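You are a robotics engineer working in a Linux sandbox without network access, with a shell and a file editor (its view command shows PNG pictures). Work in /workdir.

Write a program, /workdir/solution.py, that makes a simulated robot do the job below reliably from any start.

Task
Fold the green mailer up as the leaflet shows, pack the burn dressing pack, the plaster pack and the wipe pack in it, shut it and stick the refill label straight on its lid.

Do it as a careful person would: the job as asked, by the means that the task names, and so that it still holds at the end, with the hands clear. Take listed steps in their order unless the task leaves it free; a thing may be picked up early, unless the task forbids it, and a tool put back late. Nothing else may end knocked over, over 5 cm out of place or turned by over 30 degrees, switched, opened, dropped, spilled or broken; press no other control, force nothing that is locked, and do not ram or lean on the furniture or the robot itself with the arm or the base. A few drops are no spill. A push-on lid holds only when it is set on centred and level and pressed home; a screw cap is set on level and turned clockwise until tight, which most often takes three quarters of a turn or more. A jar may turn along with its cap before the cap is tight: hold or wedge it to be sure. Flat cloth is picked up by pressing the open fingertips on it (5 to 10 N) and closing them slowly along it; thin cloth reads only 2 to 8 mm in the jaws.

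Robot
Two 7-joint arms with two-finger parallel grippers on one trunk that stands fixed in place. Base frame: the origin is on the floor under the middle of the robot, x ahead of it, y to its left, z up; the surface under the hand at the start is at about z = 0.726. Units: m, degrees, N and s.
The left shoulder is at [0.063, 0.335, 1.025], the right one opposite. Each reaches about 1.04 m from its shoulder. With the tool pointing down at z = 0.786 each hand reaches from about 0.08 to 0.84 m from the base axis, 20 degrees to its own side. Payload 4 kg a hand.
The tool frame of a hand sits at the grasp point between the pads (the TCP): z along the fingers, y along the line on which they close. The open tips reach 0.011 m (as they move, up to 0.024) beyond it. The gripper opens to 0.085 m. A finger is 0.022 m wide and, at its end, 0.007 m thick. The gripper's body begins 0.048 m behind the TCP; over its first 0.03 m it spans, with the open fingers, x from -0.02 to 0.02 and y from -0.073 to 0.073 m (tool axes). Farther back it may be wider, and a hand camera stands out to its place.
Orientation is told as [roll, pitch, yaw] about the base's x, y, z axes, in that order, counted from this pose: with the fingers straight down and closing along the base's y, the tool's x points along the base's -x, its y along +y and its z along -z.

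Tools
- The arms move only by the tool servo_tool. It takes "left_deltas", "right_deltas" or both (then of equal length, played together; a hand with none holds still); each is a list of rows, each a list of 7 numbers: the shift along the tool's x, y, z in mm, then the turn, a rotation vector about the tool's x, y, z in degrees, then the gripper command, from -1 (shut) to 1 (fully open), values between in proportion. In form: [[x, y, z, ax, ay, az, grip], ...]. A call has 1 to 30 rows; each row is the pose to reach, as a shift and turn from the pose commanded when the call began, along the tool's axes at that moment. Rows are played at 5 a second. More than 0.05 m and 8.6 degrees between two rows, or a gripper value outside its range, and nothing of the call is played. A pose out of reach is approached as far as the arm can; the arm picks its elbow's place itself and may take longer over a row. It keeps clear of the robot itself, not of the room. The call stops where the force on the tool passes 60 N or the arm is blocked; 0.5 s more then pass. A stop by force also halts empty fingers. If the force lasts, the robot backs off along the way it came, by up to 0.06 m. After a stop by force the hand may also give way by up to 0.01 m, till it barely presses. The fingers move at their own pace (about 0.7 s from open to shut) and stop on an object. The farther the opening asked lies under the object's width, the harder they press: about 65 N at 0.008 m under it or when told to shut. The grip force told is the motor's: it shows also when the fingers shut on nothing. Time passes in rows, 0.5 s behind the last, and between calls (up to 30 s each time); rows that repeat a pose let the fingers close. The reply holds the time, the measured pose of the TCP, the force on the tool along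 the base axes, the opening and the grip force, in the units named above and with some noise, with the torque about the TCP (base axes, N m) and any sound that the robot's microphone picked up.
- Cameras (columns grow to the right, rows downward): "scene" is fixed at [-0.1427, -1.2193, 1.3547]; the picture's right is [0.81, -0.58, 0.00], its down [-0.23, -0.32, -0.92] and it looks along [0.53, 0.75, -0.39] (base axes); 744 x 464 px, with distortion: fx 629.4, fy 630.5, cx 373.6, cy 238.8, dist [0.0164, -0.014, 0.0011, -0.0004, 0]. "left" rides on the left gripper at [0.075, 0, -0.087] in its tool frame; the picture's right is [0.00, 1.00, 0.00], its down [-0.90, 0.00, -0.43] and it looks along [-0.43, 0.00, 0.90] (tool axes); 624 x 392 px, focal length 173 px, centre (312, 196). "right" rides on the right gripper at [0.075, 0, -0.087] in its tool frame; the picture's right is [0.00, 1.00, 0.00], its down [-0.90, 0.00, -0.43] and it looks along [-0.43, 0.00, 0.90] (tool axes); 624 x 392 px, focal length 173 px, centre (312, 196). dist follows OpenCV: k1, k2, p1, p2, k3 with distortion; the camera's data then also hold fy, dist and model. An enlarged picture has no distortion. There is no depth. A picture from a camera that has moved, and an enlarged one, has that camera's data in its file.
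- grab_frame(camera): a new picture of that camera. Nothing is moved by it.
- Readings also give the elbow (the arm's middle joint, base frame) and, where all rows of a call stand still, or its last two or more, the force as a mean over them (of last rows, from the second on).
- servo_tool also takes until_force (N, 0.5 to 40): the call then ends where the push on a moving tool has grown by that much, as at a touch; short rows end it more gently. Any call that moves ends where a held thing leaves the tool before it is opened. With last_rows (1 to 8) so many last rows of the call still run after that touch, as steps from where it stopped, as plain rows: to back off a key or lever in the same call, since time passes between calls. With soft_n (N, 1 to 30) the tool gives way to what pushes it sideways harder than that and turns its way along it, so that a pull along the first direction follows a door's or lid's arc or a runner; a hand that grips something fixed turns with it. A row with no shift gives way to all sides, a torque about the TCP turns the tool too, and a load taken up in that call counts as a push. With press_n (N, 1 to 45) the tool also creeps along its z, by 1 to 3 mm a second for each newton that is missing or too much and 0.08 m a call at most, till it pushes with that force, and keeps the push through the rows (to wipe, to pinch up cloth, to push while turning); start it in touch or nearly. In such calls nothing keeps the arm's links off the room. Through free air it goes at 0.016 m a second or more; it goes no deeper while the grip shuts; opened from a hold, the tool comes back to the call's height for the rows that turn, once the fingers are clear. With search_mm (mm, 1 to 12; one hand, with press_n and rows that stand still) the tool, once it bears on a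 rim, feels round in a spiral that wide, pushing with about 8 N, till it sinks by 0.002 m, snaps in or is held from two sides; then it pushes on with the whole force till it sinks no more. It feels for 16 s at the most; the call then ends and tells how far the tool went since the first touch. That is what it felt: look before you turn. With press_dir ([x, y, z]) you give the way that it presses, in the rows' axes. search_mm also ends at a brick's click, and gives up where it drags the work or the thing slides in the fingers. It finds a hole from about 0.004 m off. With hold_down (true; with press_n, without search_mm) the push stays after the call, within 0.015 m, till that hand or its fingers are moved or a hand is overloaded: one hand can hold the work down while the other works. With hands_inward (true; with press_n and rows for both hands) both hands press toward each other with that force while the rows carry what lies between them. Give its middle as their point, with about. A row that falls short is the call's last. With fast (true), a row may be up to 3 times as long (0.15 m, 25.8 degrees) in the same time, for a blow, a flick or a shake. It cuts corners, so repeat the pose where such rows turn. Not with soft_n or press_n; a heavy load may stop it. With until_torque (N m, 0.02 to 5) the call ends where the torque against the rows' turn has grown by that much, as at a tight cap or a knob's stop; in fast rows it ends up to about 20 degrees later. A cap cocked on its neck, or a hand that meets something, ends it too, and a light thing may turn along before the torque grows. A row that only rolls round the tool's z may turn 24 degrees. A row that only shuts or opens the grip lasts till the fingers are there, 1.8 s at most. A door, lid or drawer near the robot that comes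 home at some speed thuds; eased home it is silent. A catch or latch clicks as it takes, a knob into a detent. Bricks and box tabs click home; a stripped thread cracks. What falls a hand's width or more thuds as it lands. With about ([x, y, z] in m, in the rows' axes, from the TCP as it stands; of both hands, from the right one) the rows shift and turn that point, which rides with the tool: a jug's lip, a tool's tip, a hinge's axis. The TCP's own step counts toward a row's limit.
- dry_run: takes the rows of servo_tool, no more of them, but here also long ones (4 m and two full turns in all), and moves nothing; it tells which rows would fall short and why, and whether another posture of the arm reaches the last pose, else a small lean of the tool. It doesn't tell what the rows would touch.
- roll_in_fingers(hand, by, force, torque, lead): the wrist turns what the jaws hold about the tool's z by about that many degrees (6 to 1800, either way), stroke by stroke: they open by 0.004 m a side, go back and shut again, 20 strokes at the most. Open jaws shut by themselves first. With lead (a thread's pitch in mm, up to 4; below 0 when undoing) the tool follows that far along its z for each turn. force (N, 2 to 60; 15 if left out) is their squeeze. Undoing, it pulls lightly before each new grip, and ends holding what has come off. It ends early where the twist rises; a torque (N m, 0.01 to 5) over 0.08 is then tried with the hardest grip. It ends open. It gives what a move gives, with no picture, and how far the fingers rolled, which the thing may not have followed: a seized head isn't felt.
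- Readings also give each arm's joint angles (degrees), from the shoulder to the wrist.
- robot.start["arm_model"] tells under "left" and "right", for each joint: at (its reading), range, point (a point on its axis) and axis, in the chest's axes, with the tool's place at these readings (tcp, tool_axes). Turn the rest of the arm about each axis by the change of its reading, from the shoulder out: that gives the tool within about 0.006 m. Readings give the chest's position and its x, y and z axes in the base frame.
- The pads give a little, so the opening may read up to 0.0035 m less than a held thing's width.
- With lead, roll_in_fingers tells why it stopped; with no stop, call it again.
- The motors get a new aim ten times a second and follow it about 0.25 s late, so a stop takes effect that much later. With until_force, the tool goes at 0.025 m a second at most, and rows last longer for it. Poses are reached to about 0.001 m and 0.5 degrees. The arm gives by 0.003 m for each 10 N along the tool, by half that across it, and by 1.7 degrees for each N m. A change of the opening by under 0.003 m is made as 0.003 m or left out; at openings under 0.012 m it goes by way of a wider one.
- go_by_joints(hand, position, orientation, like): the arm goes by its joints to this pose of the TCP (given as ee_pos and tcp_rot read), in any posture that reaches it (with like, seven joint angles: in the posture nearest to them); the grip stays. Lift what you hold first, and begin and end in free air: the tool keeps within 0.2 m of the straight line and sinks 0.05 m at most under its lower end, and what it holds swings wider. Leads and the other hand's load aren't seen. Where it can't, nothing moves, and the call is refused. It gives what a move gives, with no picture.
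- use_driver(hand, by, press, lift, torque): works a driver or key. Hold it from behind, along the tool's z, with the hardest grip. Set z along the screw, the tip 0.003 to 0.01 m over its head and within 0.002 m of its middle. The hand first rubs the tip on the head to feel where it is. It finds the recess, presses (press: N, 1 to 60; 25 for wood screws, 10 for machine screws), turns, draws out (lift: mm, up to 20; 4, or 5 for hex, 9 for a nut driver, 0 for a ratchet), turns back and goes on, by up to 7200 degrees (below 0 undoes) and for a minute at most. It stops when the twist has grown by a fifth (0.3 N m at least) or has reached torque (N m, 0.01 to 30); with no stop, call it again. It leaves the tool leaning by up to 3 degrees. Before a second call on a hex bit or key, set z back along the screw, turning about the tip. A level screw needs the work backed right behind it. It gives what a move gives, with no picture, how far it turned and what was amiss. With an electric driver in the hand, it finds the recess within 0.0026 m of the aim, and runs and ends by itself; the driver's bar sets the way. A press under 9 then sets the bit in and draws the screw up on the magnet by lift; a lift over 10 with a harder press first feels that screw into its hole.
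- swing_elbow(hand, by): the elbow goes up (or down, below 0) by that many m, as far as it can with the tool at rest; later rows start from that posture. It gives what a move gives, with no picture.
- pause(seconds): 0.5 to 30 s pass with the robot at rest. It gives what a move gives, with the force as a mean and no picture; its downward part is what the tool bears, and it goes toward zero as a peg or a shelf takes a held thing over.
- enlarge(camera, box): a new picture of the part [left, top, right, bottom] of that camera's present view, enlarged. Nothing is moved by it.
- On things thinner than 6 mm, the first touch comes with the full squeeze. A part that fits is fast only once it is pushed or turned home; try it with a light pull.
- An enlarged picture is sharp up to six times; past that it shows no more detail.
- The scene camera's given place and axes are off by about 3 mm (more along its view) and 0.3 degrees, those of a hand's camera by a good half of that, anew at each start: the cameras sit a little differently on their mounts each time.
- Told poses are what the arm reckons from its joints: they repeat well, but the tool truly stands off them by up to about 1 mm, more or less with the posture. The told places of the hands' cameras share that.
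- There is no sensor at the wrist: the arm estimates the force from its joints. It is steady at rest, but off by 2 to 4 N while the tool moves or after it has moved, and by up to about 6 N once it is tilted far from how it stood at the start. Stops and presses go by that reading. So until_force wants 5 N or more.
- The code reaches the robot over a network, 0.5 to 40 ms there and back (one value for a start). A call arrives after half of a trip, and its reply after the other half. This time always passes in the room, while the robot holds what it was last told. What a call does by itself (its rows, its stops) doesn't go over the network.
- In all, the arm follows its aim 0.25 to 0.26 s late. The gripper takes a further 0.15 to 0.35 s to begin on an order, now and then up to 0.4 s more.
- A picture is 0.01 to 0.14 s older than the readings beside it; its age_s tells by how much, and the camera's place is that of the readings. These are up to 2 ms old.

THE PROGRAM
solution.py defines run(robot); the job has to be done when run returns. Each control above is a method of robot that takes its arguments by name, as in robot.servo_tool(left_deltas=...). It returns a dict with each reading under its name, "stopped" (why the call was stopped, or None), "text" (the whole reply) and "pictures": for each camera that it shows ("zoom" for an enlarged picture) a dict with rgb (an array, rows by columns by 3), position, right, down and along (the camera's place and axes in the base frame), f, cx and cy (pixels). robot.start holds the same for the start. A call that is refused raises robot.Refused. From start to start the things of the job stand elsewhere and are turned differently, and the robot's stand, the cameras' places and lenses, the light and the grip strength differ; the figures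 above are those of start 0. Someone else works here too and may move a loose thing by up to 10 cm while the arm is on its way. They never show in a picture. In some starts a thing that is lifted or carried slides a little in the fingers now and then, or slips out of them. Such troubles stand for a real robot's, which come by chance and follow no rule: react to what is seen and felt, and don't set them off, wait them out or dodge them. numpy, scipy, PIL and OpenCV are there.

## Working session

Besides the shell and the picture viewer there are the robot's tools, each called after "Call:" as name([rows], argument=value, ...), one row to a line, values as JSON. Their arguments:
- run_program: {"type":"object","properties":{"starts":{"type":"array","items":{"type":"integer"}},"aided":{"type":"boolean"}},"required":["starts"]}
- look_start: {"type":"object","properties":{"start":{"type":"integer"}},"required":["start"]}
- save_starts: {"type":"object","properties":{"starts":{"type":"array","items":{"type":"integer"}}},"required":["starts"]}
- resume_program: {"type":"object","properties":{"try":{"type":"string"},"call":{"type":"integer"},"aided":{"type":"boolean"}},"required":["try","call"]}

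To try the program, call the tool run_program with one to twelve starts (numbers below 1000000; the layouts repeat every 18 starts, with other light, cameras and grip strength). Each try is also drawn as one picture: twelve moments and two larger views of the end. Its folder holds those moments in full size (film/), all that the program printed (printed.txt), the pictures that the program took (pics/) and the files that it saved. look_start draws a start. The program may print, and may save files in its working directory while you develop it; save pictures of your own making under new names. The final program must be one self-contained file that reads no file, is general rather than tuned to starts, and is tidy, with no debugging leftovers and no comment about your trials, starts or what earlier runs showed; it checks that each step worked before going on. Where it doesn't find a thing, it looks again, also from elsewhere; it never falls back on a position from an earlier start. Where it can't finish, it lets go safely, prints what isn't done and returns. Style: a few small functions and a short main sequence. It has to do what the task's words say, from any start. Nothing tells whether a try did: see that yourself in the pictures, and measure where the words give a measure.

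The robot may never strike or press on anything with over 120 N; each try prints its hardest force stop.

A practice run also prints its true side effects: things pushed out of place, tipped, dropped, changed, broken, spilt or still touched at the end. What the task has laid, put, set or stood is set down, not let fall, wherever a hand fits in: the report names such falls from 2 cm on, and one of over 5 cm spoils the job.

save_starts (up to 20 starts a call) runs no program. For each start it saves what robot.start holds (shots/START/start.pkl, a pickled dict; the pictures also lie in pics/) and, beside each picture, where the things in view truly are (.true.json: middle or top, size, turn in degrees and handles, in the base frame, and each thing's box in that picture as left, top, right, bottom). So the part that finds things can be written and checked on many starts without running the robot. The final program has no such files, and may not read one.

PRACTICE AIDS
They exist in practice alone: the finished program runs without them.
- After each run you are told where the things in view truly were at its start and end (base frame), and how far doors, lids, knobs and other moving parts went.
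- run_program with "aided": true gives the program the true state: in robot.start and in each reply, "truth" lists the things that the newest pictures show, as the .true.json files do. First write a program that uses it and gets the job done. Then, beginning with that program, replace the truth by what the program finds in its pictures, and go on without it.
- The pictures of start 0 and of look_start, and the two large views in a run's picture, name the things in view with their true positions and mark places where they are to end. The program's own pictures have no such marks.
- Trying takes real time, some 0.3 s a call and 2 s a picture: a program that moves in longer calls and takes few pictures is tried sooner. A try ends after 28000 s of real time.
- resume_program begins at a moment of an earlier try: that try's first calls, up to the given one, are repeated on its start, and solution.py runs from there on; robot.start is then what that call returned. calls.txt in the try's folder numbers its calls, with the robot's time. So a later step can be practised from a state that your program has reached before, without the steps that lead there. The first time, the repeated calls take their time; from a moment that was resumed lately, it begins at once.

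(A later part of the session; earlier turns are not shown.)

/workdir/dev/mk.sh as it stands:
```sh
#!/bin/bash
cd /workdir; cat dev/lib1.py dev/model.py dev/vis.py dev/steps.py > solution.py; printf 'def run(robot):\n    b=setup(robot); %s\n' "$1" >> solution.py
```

```bash
cd /workdir && cat src/f_packs.py
```

```text
# ---------------------------------------------------------------- packing

PACKS = (("warm", 96, 52), ("warm", 88, 50), ("blue", 82, 54))
PACK_HEIGHT, TRAY_FLOOR = 16, 4


def see_pack(rig, box, number, allowed):
    """A pack's frame, with u along it, so that the wrist leans neither outward nor to the box, or None."""
    colour, length, width = PACKS[number]
    band = find_printed(rig, RIGHT, colour, length, width / 2, box["z"] + TRAY_FLOOR + PACK_HEIGHT,
                        allowed & ~near(box, 75, 110))
    if band:
        x, y, _ = to_world(band, (-width / 4, 0, 0))
        outward = azimuth((x, y) - SHOULDERS[RIGHT][:2]) + 25 * (box["y"] - y < 300)
        return {**band, "x": x, "y": y, "z": box["z"] + TRAY_FLOOR,
                "yaw": outward + wrap(band["yaw"] + 90 - outward, 180)}


def find_pack(rig, bench, box, number):
    """Of two packs in warm colours, the redder is the burn dressing."""
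    alike = sum(other[0] == PACKS[number][0] for other in PACKS[number:])
    for y, x in np.roll([(-400, 520), (-280, 600), (-520, 480), (-150, 450)], -rig.retries, 0):
        overview(rig, RIGHT, y, x)
        allowed, found = (abs(bench.depth(GRID) - 240) < 240) & (GRID[..., 1] < box["y"] + 100), []
        while len(found) < alike and (pack := see_pack(rig, box, number, allowed)):
            found.append(pack)
            allowed &= ~near(pack, 60, 36)
        if len(found) == alike:
            return max(found, key=lambda pack: pack["hue"])
    return None


def grip_lightly(rig, side, width):
    """Shuts the jaws a little farther each time, till they just hold a light carton."""
    for gap in np.arange(width - 0.2, width - 4, -0.4):
        rig.jaws(side, gap + 7)
        rig.jaws(side, gap)
        if rig.reading(side, "grasp_force") > 2.2:
            rig.holding[side] = gap - 5
            return gap
    raise Trouble("the jaws missed the pack")


def stack(rig, box, pack, number):
    """The right hand takes a pack and stacks it in the middle of the box."""
    def at(u, v, h, gap=74):
        return Pose((u, v, h + 11 + abs(stretch) / 3), lean(0, stretch, 22), gap)

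    floor, aside = CARD + PACK_HEIGHT * number, to_frame(pack, SHOULDERS[RIGHT])[1]
    stretch = np.interp(aside, (-730, -680, 680, 730), (6, 0, 0, -6))
    bring = [(-45, 190, 84), (-45, 0, 84), (1, 0, 80)]
    for _ in range(3):
        path = ([at(0, 0, h).placed(pack, RIGHT) for h in (130, 0, 84)]
                + [at(*spot).placed(box, RIGHT) for spot in (*bring, (1, 0, floor))])
        rig.approach(RIGHT, path)
        rig.move(pack, {RIGHT: [at(-20 - 12 * rig.retries, 0, 80)]})
        before, pack = pack, see_pack(rig, box, number, near(pack, 70, 45))
        check(pack, "the pack is no longer there")
        if apart(pack, before) < 12:
            break
    rig.move(pack, {RIGHT: [at(0, 0, 25)]})
    rig.move(pack, {RIGHT: [at(0, 0, 0)]}, until_force=8)
    gap = grip_lightly(rig, RIGHT, PACKS[number][2])
    rig.move(pack, {RIGHT: [at(0, 0, 84, gap)]}, step=15)
    rig.move(box, {RIGHT: [at(*bring[0], gap)]}, step=25)
    look(rig, box)
    rig.move(box, {RIGHT: [at(*spot, gap) for spot in bring]}, step=25)
    rig.move(box, {RIGHT: [at(1, 0, floor + 6, gap)]}, until_force=8)
    rig.move(box, {RIGHT: [at(1, 0, floor - 2, gap)]}, step=4)
    rig.holding.clear()
    rig.jaws(RIGHT, gap + 14)
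    rig.move(box, {RIGHT: [at(1, 0, 90, gap + 14)]}, step=20)


def put_in(rig, bench, box, number):
    """Packs a pack that lies outside the box, and looks whether it is inside."""
    colour, length, width = PACKS[number]
    above, beside = (Pose(tip, lean(0, 0, 22), 66) for tip in ((-30, 0, 140), (-45, 230, 210)))
    centre_box(rig, bench, box)
    if pack := find_pack(rig, bench, box, number):
        stack(rig, box, pack, number)
    rig.move(box, {RIGHT: [above.moved(0, 15 * rig.retries, 0)]})
    inside = find_printed(rig, RIGHT, colour, length, width / 2,
                          box["z"] + CARD + PACK_HEIGHT * (number + 1), near(box, 65, 95))
    rig.move(box, {RIGHT: [beside]})
    check(inside, "the pack is not in the box")
```

```bash
cd /workdir && ls; ls dev; cat mk.sh; cat dev/res.py; cat dev/hook.py; wc -l src/*
```

```text
dev
mk.sh
pics
runs
shots
solution.py
src
start0
all.png
chk.py
clean_v1.py
clean_v2.py
clr.py
col.py
ed.py
exp.py
f1.txt
f2.txt
fake.py
gl.py
hook.py
ik.py
last.sh
lay.png
lay.py
leaf.png
lg.sh
lib0.py
lib1.py
lk.py
m.png
marg.py
mk.sh
model.py
opt1.py
opt2.py
ortho.png
pk.py
qs.py
res.py
sol.py
state.pkl
steps.py
sum.sh
t1.py
t10.py
t11.py
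t12.py
t13.py
t14.py
t2.py
t3.py
t4.py
t5.py
t6.py
t7.py
t8.py
t9.py
tr.py
v1.py
v2.py
vis.py
x1.py
x2.py
x3.py
x4.py
x5.py
x6.py
x7.py
x_label.py
#!/bin/bash
# mk.sh            -> clean solution ; mk.sh dev [test.py] -> with hook
cd /workdir; cat src/[a-z]_*.py | python3 -c "import sys; print(sys.stdin.read().rstrip())" > solution.py
[ "$1" = dev ] && cat dev/hook.py $2 >> solution.py
python3 -m py_compile solution.py && (cd /tmp; python3 /workdir/solution.py) && rm -rf __pycache__; wc -l solution.py
"""res.py RUN 'step name part' -> writes dev/x1.py that resumes at that step; prints the call number"""
import sys,pickle,glob
d=sorted(glob.glob(f'/workdir/runs/{int(sys.argv[1]):03d}_*'))[int(sys.argv[3]) if len(sys.argv)>3 else 0]; f=open(d+'/state.pkl','rb')
while 1:
    s=pickle.load(f)
    if sys.argv[2] in s[0]: break
pickle.dump(s,open('/workdir/dev/state.pkl','wb'))
import base64,zlib
open('/workdir/dev/x1.py','w').write(f'''
import base64, zlib
_S = pickle.loads(zlib.decompress(base64.b64decode({base64.b64encode(zlib.compress(pickle.dumps(s)))!r})))
def survey(rig):
    spy.n = _S[1]; bench = Bench.__new__(Bench); bench.__dict__.update(_S[2]); rig.table_z = _S[4]; rig.width[LEFT] = bench.left_end
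    return bench, dict(_S[3])
STEPS = STEPS[[x[0] for x in STEPS].index(_S[0]):]
''')
print(d.split('/')[-1],s[0],'call',s[1])


# ======== DEV HOOK
import inspect, pickle, time, traceback, builtins
_log = open("log.txt", "w")
def log(*a): _log.write(" ".join(str(x) for x in a) + "\n"); _log.flush()
def _short(n):
    n = n.replace("green mailer ", "")
    return {"front wall": "F", "back wall": "B", "lid": "lid", "tuck flap": "tuck"}.get(n, "".join(w[0] for w in n.split()))
def _i(a): return str(np.round(a).astype(int).tolist()).replace(" ", "")
class Spy:
    def __init__(s, robot):
        s.r, s.start, s.Refused, s.n, s.T, s.scene, s.pics = robot, robot.start, robot.Refused, 0, {}, None, []
        s.take(robot.start)
    def take(s, r):
        s.live = {t["name"]: t for t in r.get("truth", [])}; s.T.update(s.live)
        if "scene" in r.get("pictures", {}): s.scene = r["pictures"]["scene"]
    def frame(s, name="green mailer"):
        t = s.T[name]; return dict(x=t["centre"][0] * 1000, y=t["centre"][1] * 1000, z=t["foot_top_z"][0] * 1000, yaw=wrap(t["yaw"] + 90))
    def __getattr__(s, name):
        def f(**kw):
            st = [x for x in inspect.stack(0)[1:] if x.function not in ("call", "play", "follow", "move", "wait", "<dictcomp>", "<listcomp>")]
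            who = "/".join(f"{x.function}" for x in st[1::-1]) + f":{st[0].lineno}"
            s.n += 1
            try: r = getattr(s.r, name)(**kw)
            except s.Refused as e: log(s.n, who, "REFUSED", e); raise
            s.take(r)
            if name in ("grab_frame", "enlarge"):
                if kw["camera"] != "scene":
                    p = dict(list(r["pictures"].values())[0]); p["rgb"] = cv2.imencode(".png", p["rgb"])[1]
                    pickle.dump(dict(n=s.n, who=[x.function for x in st[:5]], name=name, cam=kw["camera"], pic=p, T=dict(s.T), live=list(s.live)), open("pics.pkl", "ab"))
                return r
            o = f"{s.n} {who} t{r['time']:.0f}"
            if "z0" not in s.__dict__ and "green mailer" in s.T: s.z0 = s.frame()["z"]
            B = dict(s.frame(), z=s.z0) if "green mailer" in s.T else dict(x=0, y=0, z=0, yaw=0)
            for h in ("left", "right"):
                if h + "_deltas" in kw or kw.get("hand") == h:
                    R = rot("xyz", r[h + "_tcp_rot"]) @ DOWN; g = r[h + "_finger_gap"] * 1000
                    o += f" {h[0].upper()}{_i(to_frame(B, vec(*r[h + '_ee_pos']) * 1000 + R[:, 2] * overreach(g)))}F{_i(r[h + '_force'])}g{g:.1f}/{r[h + '_grasp_force']:.0f}"
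                    if name == "go_by_joints" or "out of reach" in r["text"]: o += " q" + _i(r[h + "_joint angles"])
            if "green mailer" in s.live: o += f" box{_i([B['x'], B['y'], B['yaw'], s.T['green mailer']['tilt']])}"
            now = {n: round(t["now"]) for n, t in s.T.items() if "now" in t}; old = s.__dict__.get("now", {}); s.now = now
            o += " " + " ".join(f"{_short(n)}={v}" for n, v in sorted(now.items()) if v != old.get(n, 0))
            for n, t in s.live.items():
                if n.endswith(("pack", "label", "feeder", "tray")):
                    k = _i([*vec(*t["centre"]) * 1000, t["yaw"], t["tilt"]])
                    if s.__dict__.setdefault("seen", {}).setdefault(n, k) != k: o += f" {n.split()[-2 + (not n.endswith('pack'))]}{k}"; s.seen[n] = k
            extra = [l for l in r["text"].split("\n") if not l.startswith(("stops so far", "time", "left_", "right_", "chest", "left joints", "right joints"))]
            log(o, *([">>", " ".join(extra)[:200]] if extra and name == "servo_tool" or r["stopped"] else []))
            return r
        return f
    def refresh(s):
        for c in ("left", "right", "scene"): s.n += 1; s.take(s.r.grab_frame(camera=c))
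    def snap(s, P, k=3.0):
        if s.scene is None: s.refresh()
        c = s.scene; d = vec(*P) / 1000 - c["position"]; z = d @ c["along"]; u, v = c["cx"] + c["f"] * (d @ c["right"]) / z, c["cy"] + c["f"] * (d @ c["down"]) / z
        Hh, W = c["rgb"].shape[:2]; w, h = W / k / 2, Hh / k / 2; u = min(max(u, w), W - w); v = min(max(v, h), Hh - h)
        s.n += 1; s.take(s.r.enlarge(camera="scene", box=[int(round(x)) for x in (u - w, v - h, u + w, v + h)]))
_look = look
TN = dict(front="front wall", back="back wall", lid="lid", tuck="tuck flap", **{f"{h}_{a}": f"{h} {b}" for h in ("left", "right") for a, b in (("front_ear", "front ear"), ("back_ear", "back ear"), ("outer", "outer wall"), ("top", "wall top"), ("inner", "inner wall"), ("wing", "lid wing"))})
def truebox(): return dict(spy.frame(), z=spy.frame()["z"] - .5, **{k: spy.T.get("green mailer " + n, {}).get("now", 0) for k, n in TN.items()})
def look(rig, box, **creases):
    t0 = time.process_time(); _look(rig, box, **creases)
    if not spy.T: return log("  LOOK", _i([box["x"], box["y"], box["yaw"]]), " ".join(f"{k}={box[k]:.0f}" for k in creases))
    t = truebox()
    log("  LOOK err", np.round([wrap(box[k] - t[k]) for k in ("x", "y", "z", "yaw")], 1).tolist(), " ".join(f"{k}={box[k]:.0f}/{t[k]:.0f}" for k in creases), f"{time.process_time() - t0:.0f}s")
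def _wrap(name, step):
    def f(rig, bench, box, *a):
        log("==", name, "after call", spy.n); pickle.dump((name, spy.n, bench.__dict__, dict(box), rig.table_z), open("state.pkl", "ab")); return step(rig, bench, box, *a)
    return f
STEPS = [(n, _wrap(n, f), *a) for n, f, *a in STEPS]
def print(*a): log("!!", *a); builtins.print(*[str(x)[:110] for x in a])
_run = globals().get("run")
def run(robot):
    global spy
    spy = Spy(robot)
    try: (globals().get("test") or _run)(spy)
    except Exception: log(traceback.format_exc()); builtins.print("EXC", traceback.format_exc().splitlines()[-1])
def SNAP(rig, f, k=5): spy.snap(origin(f) + (0, 0, 15), k)
_ml = measure_label
def measure_label(rig, side, expected, *a):
    f = _ml(rig, side, expected, *a); log("  LABEL", np.round(to_frame(expected, origin(f)), 1), round(f["yaw"] - expected["yaw"], 1)); return f
  199 src/a_model.py
  219 src/b_motion.py
  202 src/c_vision.py
  173 src/d_slide.py
  253 src/e_fold.py
   88 src/f_packs.py
  113 src/g_lid.py
  114 src/h_label.py
   42 src/z_main.py
 1403 total
```

```bash
cd /workdir && cat src/a_model.py src/b_motion.py src/z_main.py
```

```text
"""Folds the green mailer, packs the three packs in it, shuts it and labels its lid.

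Lengths are in mm and angles in degrees. A thing's frame is a dict with x, y, z and yaw; that
of the mailer also holds the angle of each crease. Its origin is on the table under the middle
of the base panel, with u toward the lid, v to the left and h up. Hand poses are written in such
a frame for the left hand; the right hand takes their mirror image.
"""
import contextlib
import functools
import itertools
import re

import cv2
import numpy as np
from scipy import ndimage, optimize
from scipy.spatial.transform import Rotation

LEFT, RIGHT = 1, -1
HANDS = {LEFT: "left", RIGHT: "right"}
SHOULDERS = {side: np.array([63.0, 335 * side, 1025]) for side in HANDS}
HAND_LENGTH = 309
DOWN = np.diag([-1.0, 1.0, -1.0])


class Trouble(Exception):
    """A step did not go as it should."""


class Refusal(Trouble):
    """The robot refused a call."""


def check(good, complaint):
    if not good:
        raise Trouble(complaint)


# ---------------------------------------------------------------- geometry

def vec(*values):
    return np.array(values, float)


def rot(axis, angle):
    return Rotation.from_euler(axis, angle, degrees=True).as_matrix()


def heading(angle):
    return vec(np.cos(np.radians(angle)), np.sin(np.radians(angle)))


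def azimuth(direction):
    return np.degrees(np.arctan2(direction[1], direction[0]))


def wrap(angle, period=360):
    return (angle + period / 2) % period - period / 2


def through(*stops):
    """Values that lead through these stops in even steps."""
    return [row for leg in zip(stops, stops[1:]) for row in np.linspace(*leg, 8, False)] + [stops[-1]]


def level(points, z):
    """Puts points of the plane at a height."""
    points = np.asarray(points, float)
    return np.concatenate([points, np.full(points.shape[:-1] + (1,), z)], -1)


def origin(frame):
    return vec(frame["x"], frame["y"], frame["z"])


def to_world(frame, points):
    return np.asarray(points) @ rot("z", frame["yaw"]).T + origin(frame)


def to_frame(frame, points):
    return (points - origin(frame)) @ rot("z", frame["yaw"])


def shifted(frame, *point):
    return dict(zip("xyz", to_world(frame, point)), yaw=frame["yaw"])


def apart(frame, other):
    return np.hypot(frame["x"] - other["x"], frame["y"] - other["y"])


def lean(camera, out=0, near=0):
    """Tool axes: fingers down, camera at an azimuth, wrist leant outward and toward the robot."""
    return rot("y", -near) @ rot("x", -out) @ rot("z", camera + 180) @ DOWN


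def overreach(gap):
    """How far the fingertips stand beyond the TCP at an opening."""
    return np.sqrt(57.5 ** 2 - (gap / 2 - 5.7) ** 2) - 33


class Pose:
    """The point between the ends of the fingers, the tool's axes and the opening."""

    def __init__(self, tip, axes, gap=0):
        self.tip, self.axes, self.gap = vec(*tip), axes, gap

    def tcp(self):
        return self.tip - self.axes[:, 2] * overreach(self.gap)

    def moved(self, *shift):
        return Pose(self.tip + shift, self.axes, self.gap)

    def backed(self, distance):
        return self.moved(*(-distance * self.axes[:, 2]))

    def opened(self, gap):
        return Pose(self.tip, self.axes, gap)

    def turned(self, turn, pivot=(0, 0, 0)):
        return Pose(turn @ (self.tip - pivot) + pivot, turn @ self.axes, self.gap)

    def mirrored(self, side=RIGHT):
        flip = np.diag([1.0, side, 1.0])
        return Pose(flip @ self.tip, flip @ self.axes @ flip, self.gap)

    def placed(self, frame, side):
        return self.mirrored(side).turned(rot("z", frame["yaw"])).moved(*origin(frame))

    def toward(self, other, part):
        turn = Rotation.from_matrix(self.axes.T @ other.axes).as_rotvec()
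        return Pose(self.tip + part * (other.tip - self.tip),
                    self.axes @ Rotation.from_rotvec(part * turn).as_matrix(),
                    self.gap + part * (other.gap - self.gap))


# ---------------------------------------------------------------- the mailer's panels

def mailer_panels():
    """For each panel: its parent, a point on its crease, the way across that, its outline."""
    def whole(half):
        return half + [(u, -v) for u, v in half[::-1]]

    panels = {
        "base": (None, None, None, whole([(-62, 98.4), (61.5, 98.4)])),
        "front": ("base", (-62, 0), (-1, 0),
                  whole([(-62, 95), (-130, 95), (-130, 11), (-122, 8), (-119, 0.1)])),
        "back": ("base", (61.5, 0), (1, 0), whole([(61.5, 95), (130.3, 95)])),
        "lid": ("back", (130.3, 0), (1, 0), whole([(130.3, 87.3), (250, 87.3)])),
        "tuck": ("lid", (250, 0), (1, 0),
                 whole([(250, 82), (292, 82), (302, 79), (309.5, 71.5), (312.5, 61)]))}
    ear = [(64.5, 95), (63.5, 110), (63.5, 148), (67, 151.5), (111.5, 151.5), (125.5, 127),
           (127.5, 95)]
    wing = [(132.5, 87), (134.5, 101), (142, 114), (159, 131), (182, 146), (221, 146), (241, 87)]
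    for side, hand in HANDS.items():
        for name, parent, outline in (
                ("front_ear", "front", [(-u, v) for u, v in ear]),
                ("back_ear", "back", ear),
                ("outer", "base", [(-61.5, 98.4), (-61.5, 167.3), (61.5, 167.3), (61.5, 98.4)]),
                ("top", hand + "_outer", [(-57, 167.3), (-57, 174.3), (57, 174.3), (57, 167.3)]),
                ("inner", hand + "_top", [(-57, 174.3), (-54.5, 239.5), (54.5, 239.5), (57, 174.3)]),
                ("wing", "lid", wing)):
            panels[f"{hand}_{name}"] = (parent, (0, side * outline[0][1]), (0, side),
                                        [(u, side * v) for u, v in outline])
    return panels


PANELS = mailer_panels()
CARD = 3.0


def panel_frames(creases):
    """The turn and the shift that take each panel's mid-plane from flat to folded."""
    frames = {"base": (np.eye(3), vec(0, 0, CARD / 2))}
    for name, (parent, point, way, _) in PANELS.items():
        if parent:
            fold = cv2.Rodrigues(vec(way[1], -way[0], 0) * np.radians(creases.get(name, 0)))[0]
            turn, shift = frames[parent]
            point = vec(*point, 0)
            frames[name] = (turn @ fold, shift + turn @ (point - fold @ point))
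    return frames


def tip_extent(axes, direction):
    """How far the ends of the shut fingers reach from their middle in a direction."""
    return abs(direction @ axes) @ (11, 4, 0)


def pushing(panel, spot, axes, **creases):
    """The pose in which shut fingers touch a spot on a panel's outer face."""
    turn, shift = panel_frames(creases)[panel]
    return Pose(turn @ vec(*spot, -CARD / 2 - tip_extent(axes, turn[:, 2])) + shift, axes)


def pinching(panel, spot, flat_axes, **creases):
    """The pose of a hand that pinched a spot of the flat blank and went along with the panel."""
    turn, shift = panel_frames(creases)[panel]
    return Pose((*spot, 0), flat_axes).turned(turn).moved(*shift)


# ---------------------------------------------------------------- moving

class Arm:
    """One arm's kinematics, for many postures at a time."""

    def __init__(self, start, side):
        model, chest = start["arm_model"][HANDS[side]], vec(*start["chest position"])
        self.side = side
        self.zero, self.limits = vec(*model["at"]), vec(*model["range"])
        self.points, self.axes = (chest + model["point"]) * 1000, vec(*model["axis"])
        self.tcp, self.tool = (chest + model["tcp"]) * 1000, vec(*model["tool_axes"]).T

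    def follow(self, postures, pose, rounds=2):
        """Takes postures to a pose by the least turn of the joints, as the servo does."""
        for _ in range(rounds):
            turn, shift, points, axes = np.tile(np.eye(3), (len(postures), 1, 1)), 0, [], []
            for point, axis, angle in zip(self.points, self.axes, (postures - self.zero).T):
                points.append(turn @ point + shift)
                axes.append(turn @ axis)
                turn = turn @ Rotation.from_rotvec(np.outer(angle, axis), degrees=True).as_matrix()
                shift = points[-1] - turn @ point
            tcp, points, axes = turn @ self.tcp + shift, np.stack(points, 1), np.stack(axes, 1)
            effect = np.concatenate([np.cross(axes, tcp[:, None] - points) / 1000, axes], 2)
            twist = Rotation.from_matrix(pose.axes @ (turn @ self.tool).swapaxes(1, 2))
            miss = np.hstack([(pose.tcp() - tcp) / 1000, twist.as_rotvec()])
            gram = effect.swapaxes(1, 2) @ effect + 1e-4 * np.eye(6)
            step = np.degrees(effect @ np.linalg.solve(gram, miss[..., None]))[..., 0]
            postures = postures + step / np.maximum(1, abs(step).max(1, keepdims=True) / 25)
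        return postures, points[:, 3], np.linalg.norm(miss, axis=1) * 1000

    def postures(self, pose):
        """Postures that reach a pose, with the elbow swung about and the wrist bent either way."""
        upper, fore, hand = np.linalg.norm(np.diff([*self.points[1:6:2], self.tcp], axis=0), axis=1)
        reach = (pose.tcp() - hand * pose.axes[:, 2] - self.points[1]) * (1, self.side, 1)
        span = np.linalg.norm(reach)
        bend = np.degrees(np.arccos(np.clip((span**2 - upper**2 - fore**2) / 2 / upper / fore, -1, 1)))
        slope = azimuth((reach[2], np.hypot(*reach[:2]))) - azimuth((upper, 0) + fore * heading(bend))
        swings = Rotation.from_rotvec(np.outer(range(-81, 82, 3), reach / span), degrees=True)
        shoulders = swings * Rotation.from_euler("ZY", (azimuth(reach), slope), degrees=True)
        wrists = (shoulders * Rotation.from_euler("y", bend, degrees=True)).inv()
        wrists = wrists * Rotation.from_matrix(pose.mirrored(self.side).axes @ rot("z", 180))
        found = np.c_[shoulders.as_euler("ZYZ", degrees=True) * (-1, 1, 1), [bend] * len(swings),
                      wrists.as_euler("ZYZ", degrees=True)]
        return wrap(np.r_[found, found * (1, 1, 1, 1, 1, -1, 1) + (0, 0, 0, 0, 180, 0, 180)])

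    def rehearse(self, path, now, elbow_room):
        """The posture to begin a path in that keeps farthest from all limits, and its margin."""
        first = postures = self.follow(self.postures(path[0]), path[0])[0]
        margins = 30
        for row in fill_in({0: [path[0], *path]}, 20, 6)[0]:
            postures, elbow, miss = self.follow(postures, row)
            spare = np.minimum(postures - self.limits[:, 0], self.limits[:, 1] - postures)
            margins = np.minimum(margins, [
                spare.min(1), 6 + abs(postures[:, 5]), elbow_room(elbow) / 4, postures[:, 3] - 12,
                np.where(miss < 30, 99, -99)])
        margin = -5 * np.log(np.exp(-margins / 5).sum(0))
        best = np.argmax(margin - 0.02 * np.linalg.norm(first - now, axis=1))
        return first[best], margin[best]


def fill_in(paths, step, turn=8):
    """Cuts paths of equal length into rows that are short enough, in step with each other."""
    rows = {side: [] for side in paths}
    for legs in zip(*(zip(path, path[1:]) for path in paths.values())):
        count = int(np.ceil(max(
            max(np.linalg.norm(b.tip - a.tip) / step, 1,
                np.degrees(Rotation.from_matrix(a.axes.T @ b.axes).magnitude()) / turn)
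            for a, b in legs) - 1e-6))
        for side, (a, b) in zip(paths, legs):
            rows[side] += [a.toward(b, (k + 1) / count) for k in range(count)]
    return rows


class Rig:
    """The robot, with the poses last asked of its hands and what they hold."""

    def __init__(self, robot):
        self.robot, self.reply = robot, robot.start
        self.arms = {side: Arm(robot.start, side) for side in HANDS}
        self.aim = {side: self.measured(side, self.gap(side)) for side in HANDS}
        self.holding, self.tints, self.clicks, self.retries = {}, {}, 0, 0
        self.table_z, self.width = 726, {LEFT: 500, RIGHT: 750}

    def call(self, control, **arguments):
        try:
            self.reply = {**self.reply, **getattr(self.robot, control)(**arguments)}
        except self.robot.Refused as refusal:
            raise Refusal(f"{control} was refused: {refusal}") from None
        self.clicks += self.reply["text"].count("click")
        return self.reply

    def reading(self, side, name):
        return np.array(self.reply[f"{HANDS[side]}_{name}"], float)

    def gap(self, side):
        return float(self.reading(side, "finger_gap")) * 1000

    def holds(self, side):
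        return self.gap(side) > self.holding[side] and self.reading(side, "grasp_force") > 0.7

    def measured(self, side, gap):
        axes = rot("xyz", self.reading(side, "tcp_rot")) @ DOWN
        return Pose(self.reading(side, "ee_pos") * 1000, axes, gap).backed(-overreach(gap))

    def wait(self, seconds):
        self.call("pause", seconds=seconds)

    def play(self, rows, **options):
        """One servo call. Gives the number of rows that are dealt with."""
        def delta(aim, pose):
            turn = Rotation.from_matrix(aim.axes.T @ pose.axes).as_rotvec(degrees=True)
            shift = (pose.tcp() - aim.tcp()) @ aim.axes
            return vec(*shift, *turn, np.clip(pose.gap / 42.5 - 1, -1, 1)).round(4).tolist()

        for side, poses in rows.items():
            options[HANDS[side] + "_deltas"] = [delta(self.aim[side], pose) for pose in poses]
        reply = self.call("servo_tool", **options)
        stopped, short = reply["stopped"], "out of reach" in reply["text"]
        for side, poses in rows.items():
            astray = stopped or short or "press_n" in options
            self.aim[side] = self.measured(side, poses[-1].gap) if astray else poses[-1]
        check(all(map(self.holds, self.holding)), "the hold slipped")
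        if stopped and "left the tool" in reply["text"]:
            return max(int(re.search(r"stopped in row (\d+)", reply["text"])[1]) - 2, 0)
        check(not stopped, f"a move stopped: {stopped}")
        for side, poses in rows.items():
            check(not short or np.linalg.norm(self.aim[side].tip - poses[-1].tip) < 10,
                  "a pose is out of reach")
        return len(poses)

    def follow(self, paths, step=35, turn=8, **options):
        """Moves hands through poses of the base frame; paths maps a side to its poses."""
        count = max(map(len, paths.values()))
        paths = {side: path + path[-1:] * (count - len(path)) for side, path in paths.items()}
        while all(paths.values()):
            rows = fill_in({side: [self.aim[side], *paths[side]] for side in paths}, step, turn)
            done = self.play({side: rows[side][:30] for side in rows}, **options)
            paths = {side: rows[side][done:] for side in rows}

    def move(self, frame, paths, **options):
        """Moves hands through poses of a thing's frame."""
        self.follow({side: [pose.placed(frame, side) for pose in path]
                     for side, path in paths.items()}, **options)

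    def jaws(self, side, gap):
        """Sets the opening in one step, with the TCP at rest."""
        aim = self.aim[side]
        self.play({side: [aim.backed(overreach(aim.gap) - overreach(gap)).opened(gap)] * 3})

    def feel(self, side, depth):
        """Lowers shut fingers till they touch, and gives the height of what they touched."""
        try:
            self.follow({side: [self.aim[side].moved(0, 0, -depth)]}, step=2, until_force=7)
        except Trouble:
            touch = self.aim[side]
            return touch.tip[2] - tip_extent(touch.axes, vec(0, 0, 1))
        raise Trouble("the fingers touched nothing")

    def prepare(self, frame, side, path):
        self.approach(side, [pose.placed(frame, side) for pose in path], frame["y"])

    def rehearse(self, side, path, work_y):
        def elbow_room(elbow):
            return np.min([self.width[side] - side * elbow[:, 1] - 50,
                           side * (elbow[:, 1] - 0.6 * work_y) - 30,
                           elbow[:, 2] - self.table_z - 120], 0)

        return self.arms[side].rehearse(path, self.reading(side, "joint angles"), elbow_room)

    def approach(self, side, path, work_y=0):
        """Goes to where a path begins; where there is no straight way, by a stop on its own side."""
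        try:
            self.swing(side, path, work_y)
        except Refusal:
            self.swing(side, [Pose((480, 330 * side, self.table_z + 400), lean(0, 0, 15))], work_y)
            self.swing(side, path, work_y)

    def swing(self, side, path, work_y):
        """Goes to the first pose of a path, in a posture from which the rest can be followed."""
        first, (posture, _) = path[0].opened(self.aim[side].gap), self.rehearse(side, path, work_y)
        self.call("go_by_joints", hand=HANDS[side], position=(first.tcp() / 1000).tolist(),
                  orientation=Rotation.from_matrix(first.axes @ DOWN).as_euler(
                      "xyz", degrees=True).tolist(), like=posture.tolist())
        self.aim[side] = self.measured(side, first.gap) if self.reply["stopped"] else first
        check(not self.reply["stopped"], "the arm was stopped on its way")

    def pinch(self, frame, grips, gap, distance, aside=(0, 0, 0)):
        """Comes onto card along the fingers and shuts the jaws; grips maps a side to a pose."""
        wide = {side: pose.opened(gap).moved(*aside) for side, pose in grips.items()}
        self.move(frame, {side: [wide[side].backed(distance)] for side in grips})
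        self.move(frame, {side: [wide[side]] for side in grips}, until_force=10)
        self.move(frame, {side: [wide[side].toward(pose, 0.5)] + [pose] * 4
                          for side, pose in grips.items()})
        for side in grips:
            check(1.5 < self.gap(side) < 5, "the jaws missed the card")
        self.holding.update(dict.fromkeys(grips, 1.5))

    def release(self, sides, gap, distance):
        """Opens the jaws and backs off along the fingers."""
        for side in sides:
            self.holding.pop(side, None)
        self.follow({side: [self.aim[side].opened(gap)] * 4 for side in sides})
        self.follow({side: [self.aim[side].backed(distance)] for side in sides}, step=15)

    def let_go(self):
        """Sets down whatever is held and lifts both hands clear of the work."""
        held, self.holding = [side for side in self.holding if self.holds(side)], {}
        for side in held:
            with contextlib.suppress(Trouble):
                self.feel(side, self.aim[side].tip[2] - self.table_z)
        for side in HANDS:
            if self.aim[side].tip[2] < self.table_z + 280:
                with contextlib.suppress(Trouble):
                    self.release([side], min(self.gap(side) + 20, 85) * (self.gap(side) > 0.2), 60)
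                with contextlib.suppress(Trouble):
                    rise = self.table_z + 310 - self.aim[side].tip[2]
                    self.follow({side: [self.aim[side].moved(0, 0, rise)]}, step=20)



# ---------------------------------------------------------------- the job

def side_steps(side):
    hand = HANDS[side]
    return [(f"fold the {hand} ears in", fold_ears, side),
            (f"raise the {hand} wall", raise_side, side),
            (f"roll the {hand} wall in", roll_side, side)]


STEPS = [("fold the front wall", fold_front), ("fold the back wall", fold_back),
         *side_steps(RIGHT), *side_steps(LEFT),
         ("pack the burn dressing pack", put_in, 0), ("pack the plaster pack", put_in, 1),
         ("pack the wipe pack", put_in, 2), ("fold the lid's wings", fold_wings),
         ("fold the tuck flap", fold_tuck), ("shut the lid", shut_lid),
         ("lay the label on the lid", lay_label), ("press the label on", press_label)]


def attempt(rig, bench, box, name, step, *arguments):
    """Does a step. After a mishap it lets go, looks how things stand and begins the step again."""
    for rig.retries in range(5):
        try:
            if rig.retries:
                stand_back(rig, np.clip(box["y"], -200, 200))
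                look(rig, box)
            return step(rig, bench, box, *arguments)
        except Trouble as trouble:
            print(f"Trying to {name}: {trouble}.")
            rig.let_go()
    raise Trouble("a step keeps failing")


def run(robot):
    rig, to_do = Rig(robot), list(STEPS)
    try:
        bench, box = survey(rig)
        while to_do:
            attempt(rig, bench, box, *to_do[0])
            to_do.pop(0)
    except Trouble as trouble:
        print(f"Stopped, as {trouble}. Not done:", ", ".join(name for name, *_ in to_do))
```

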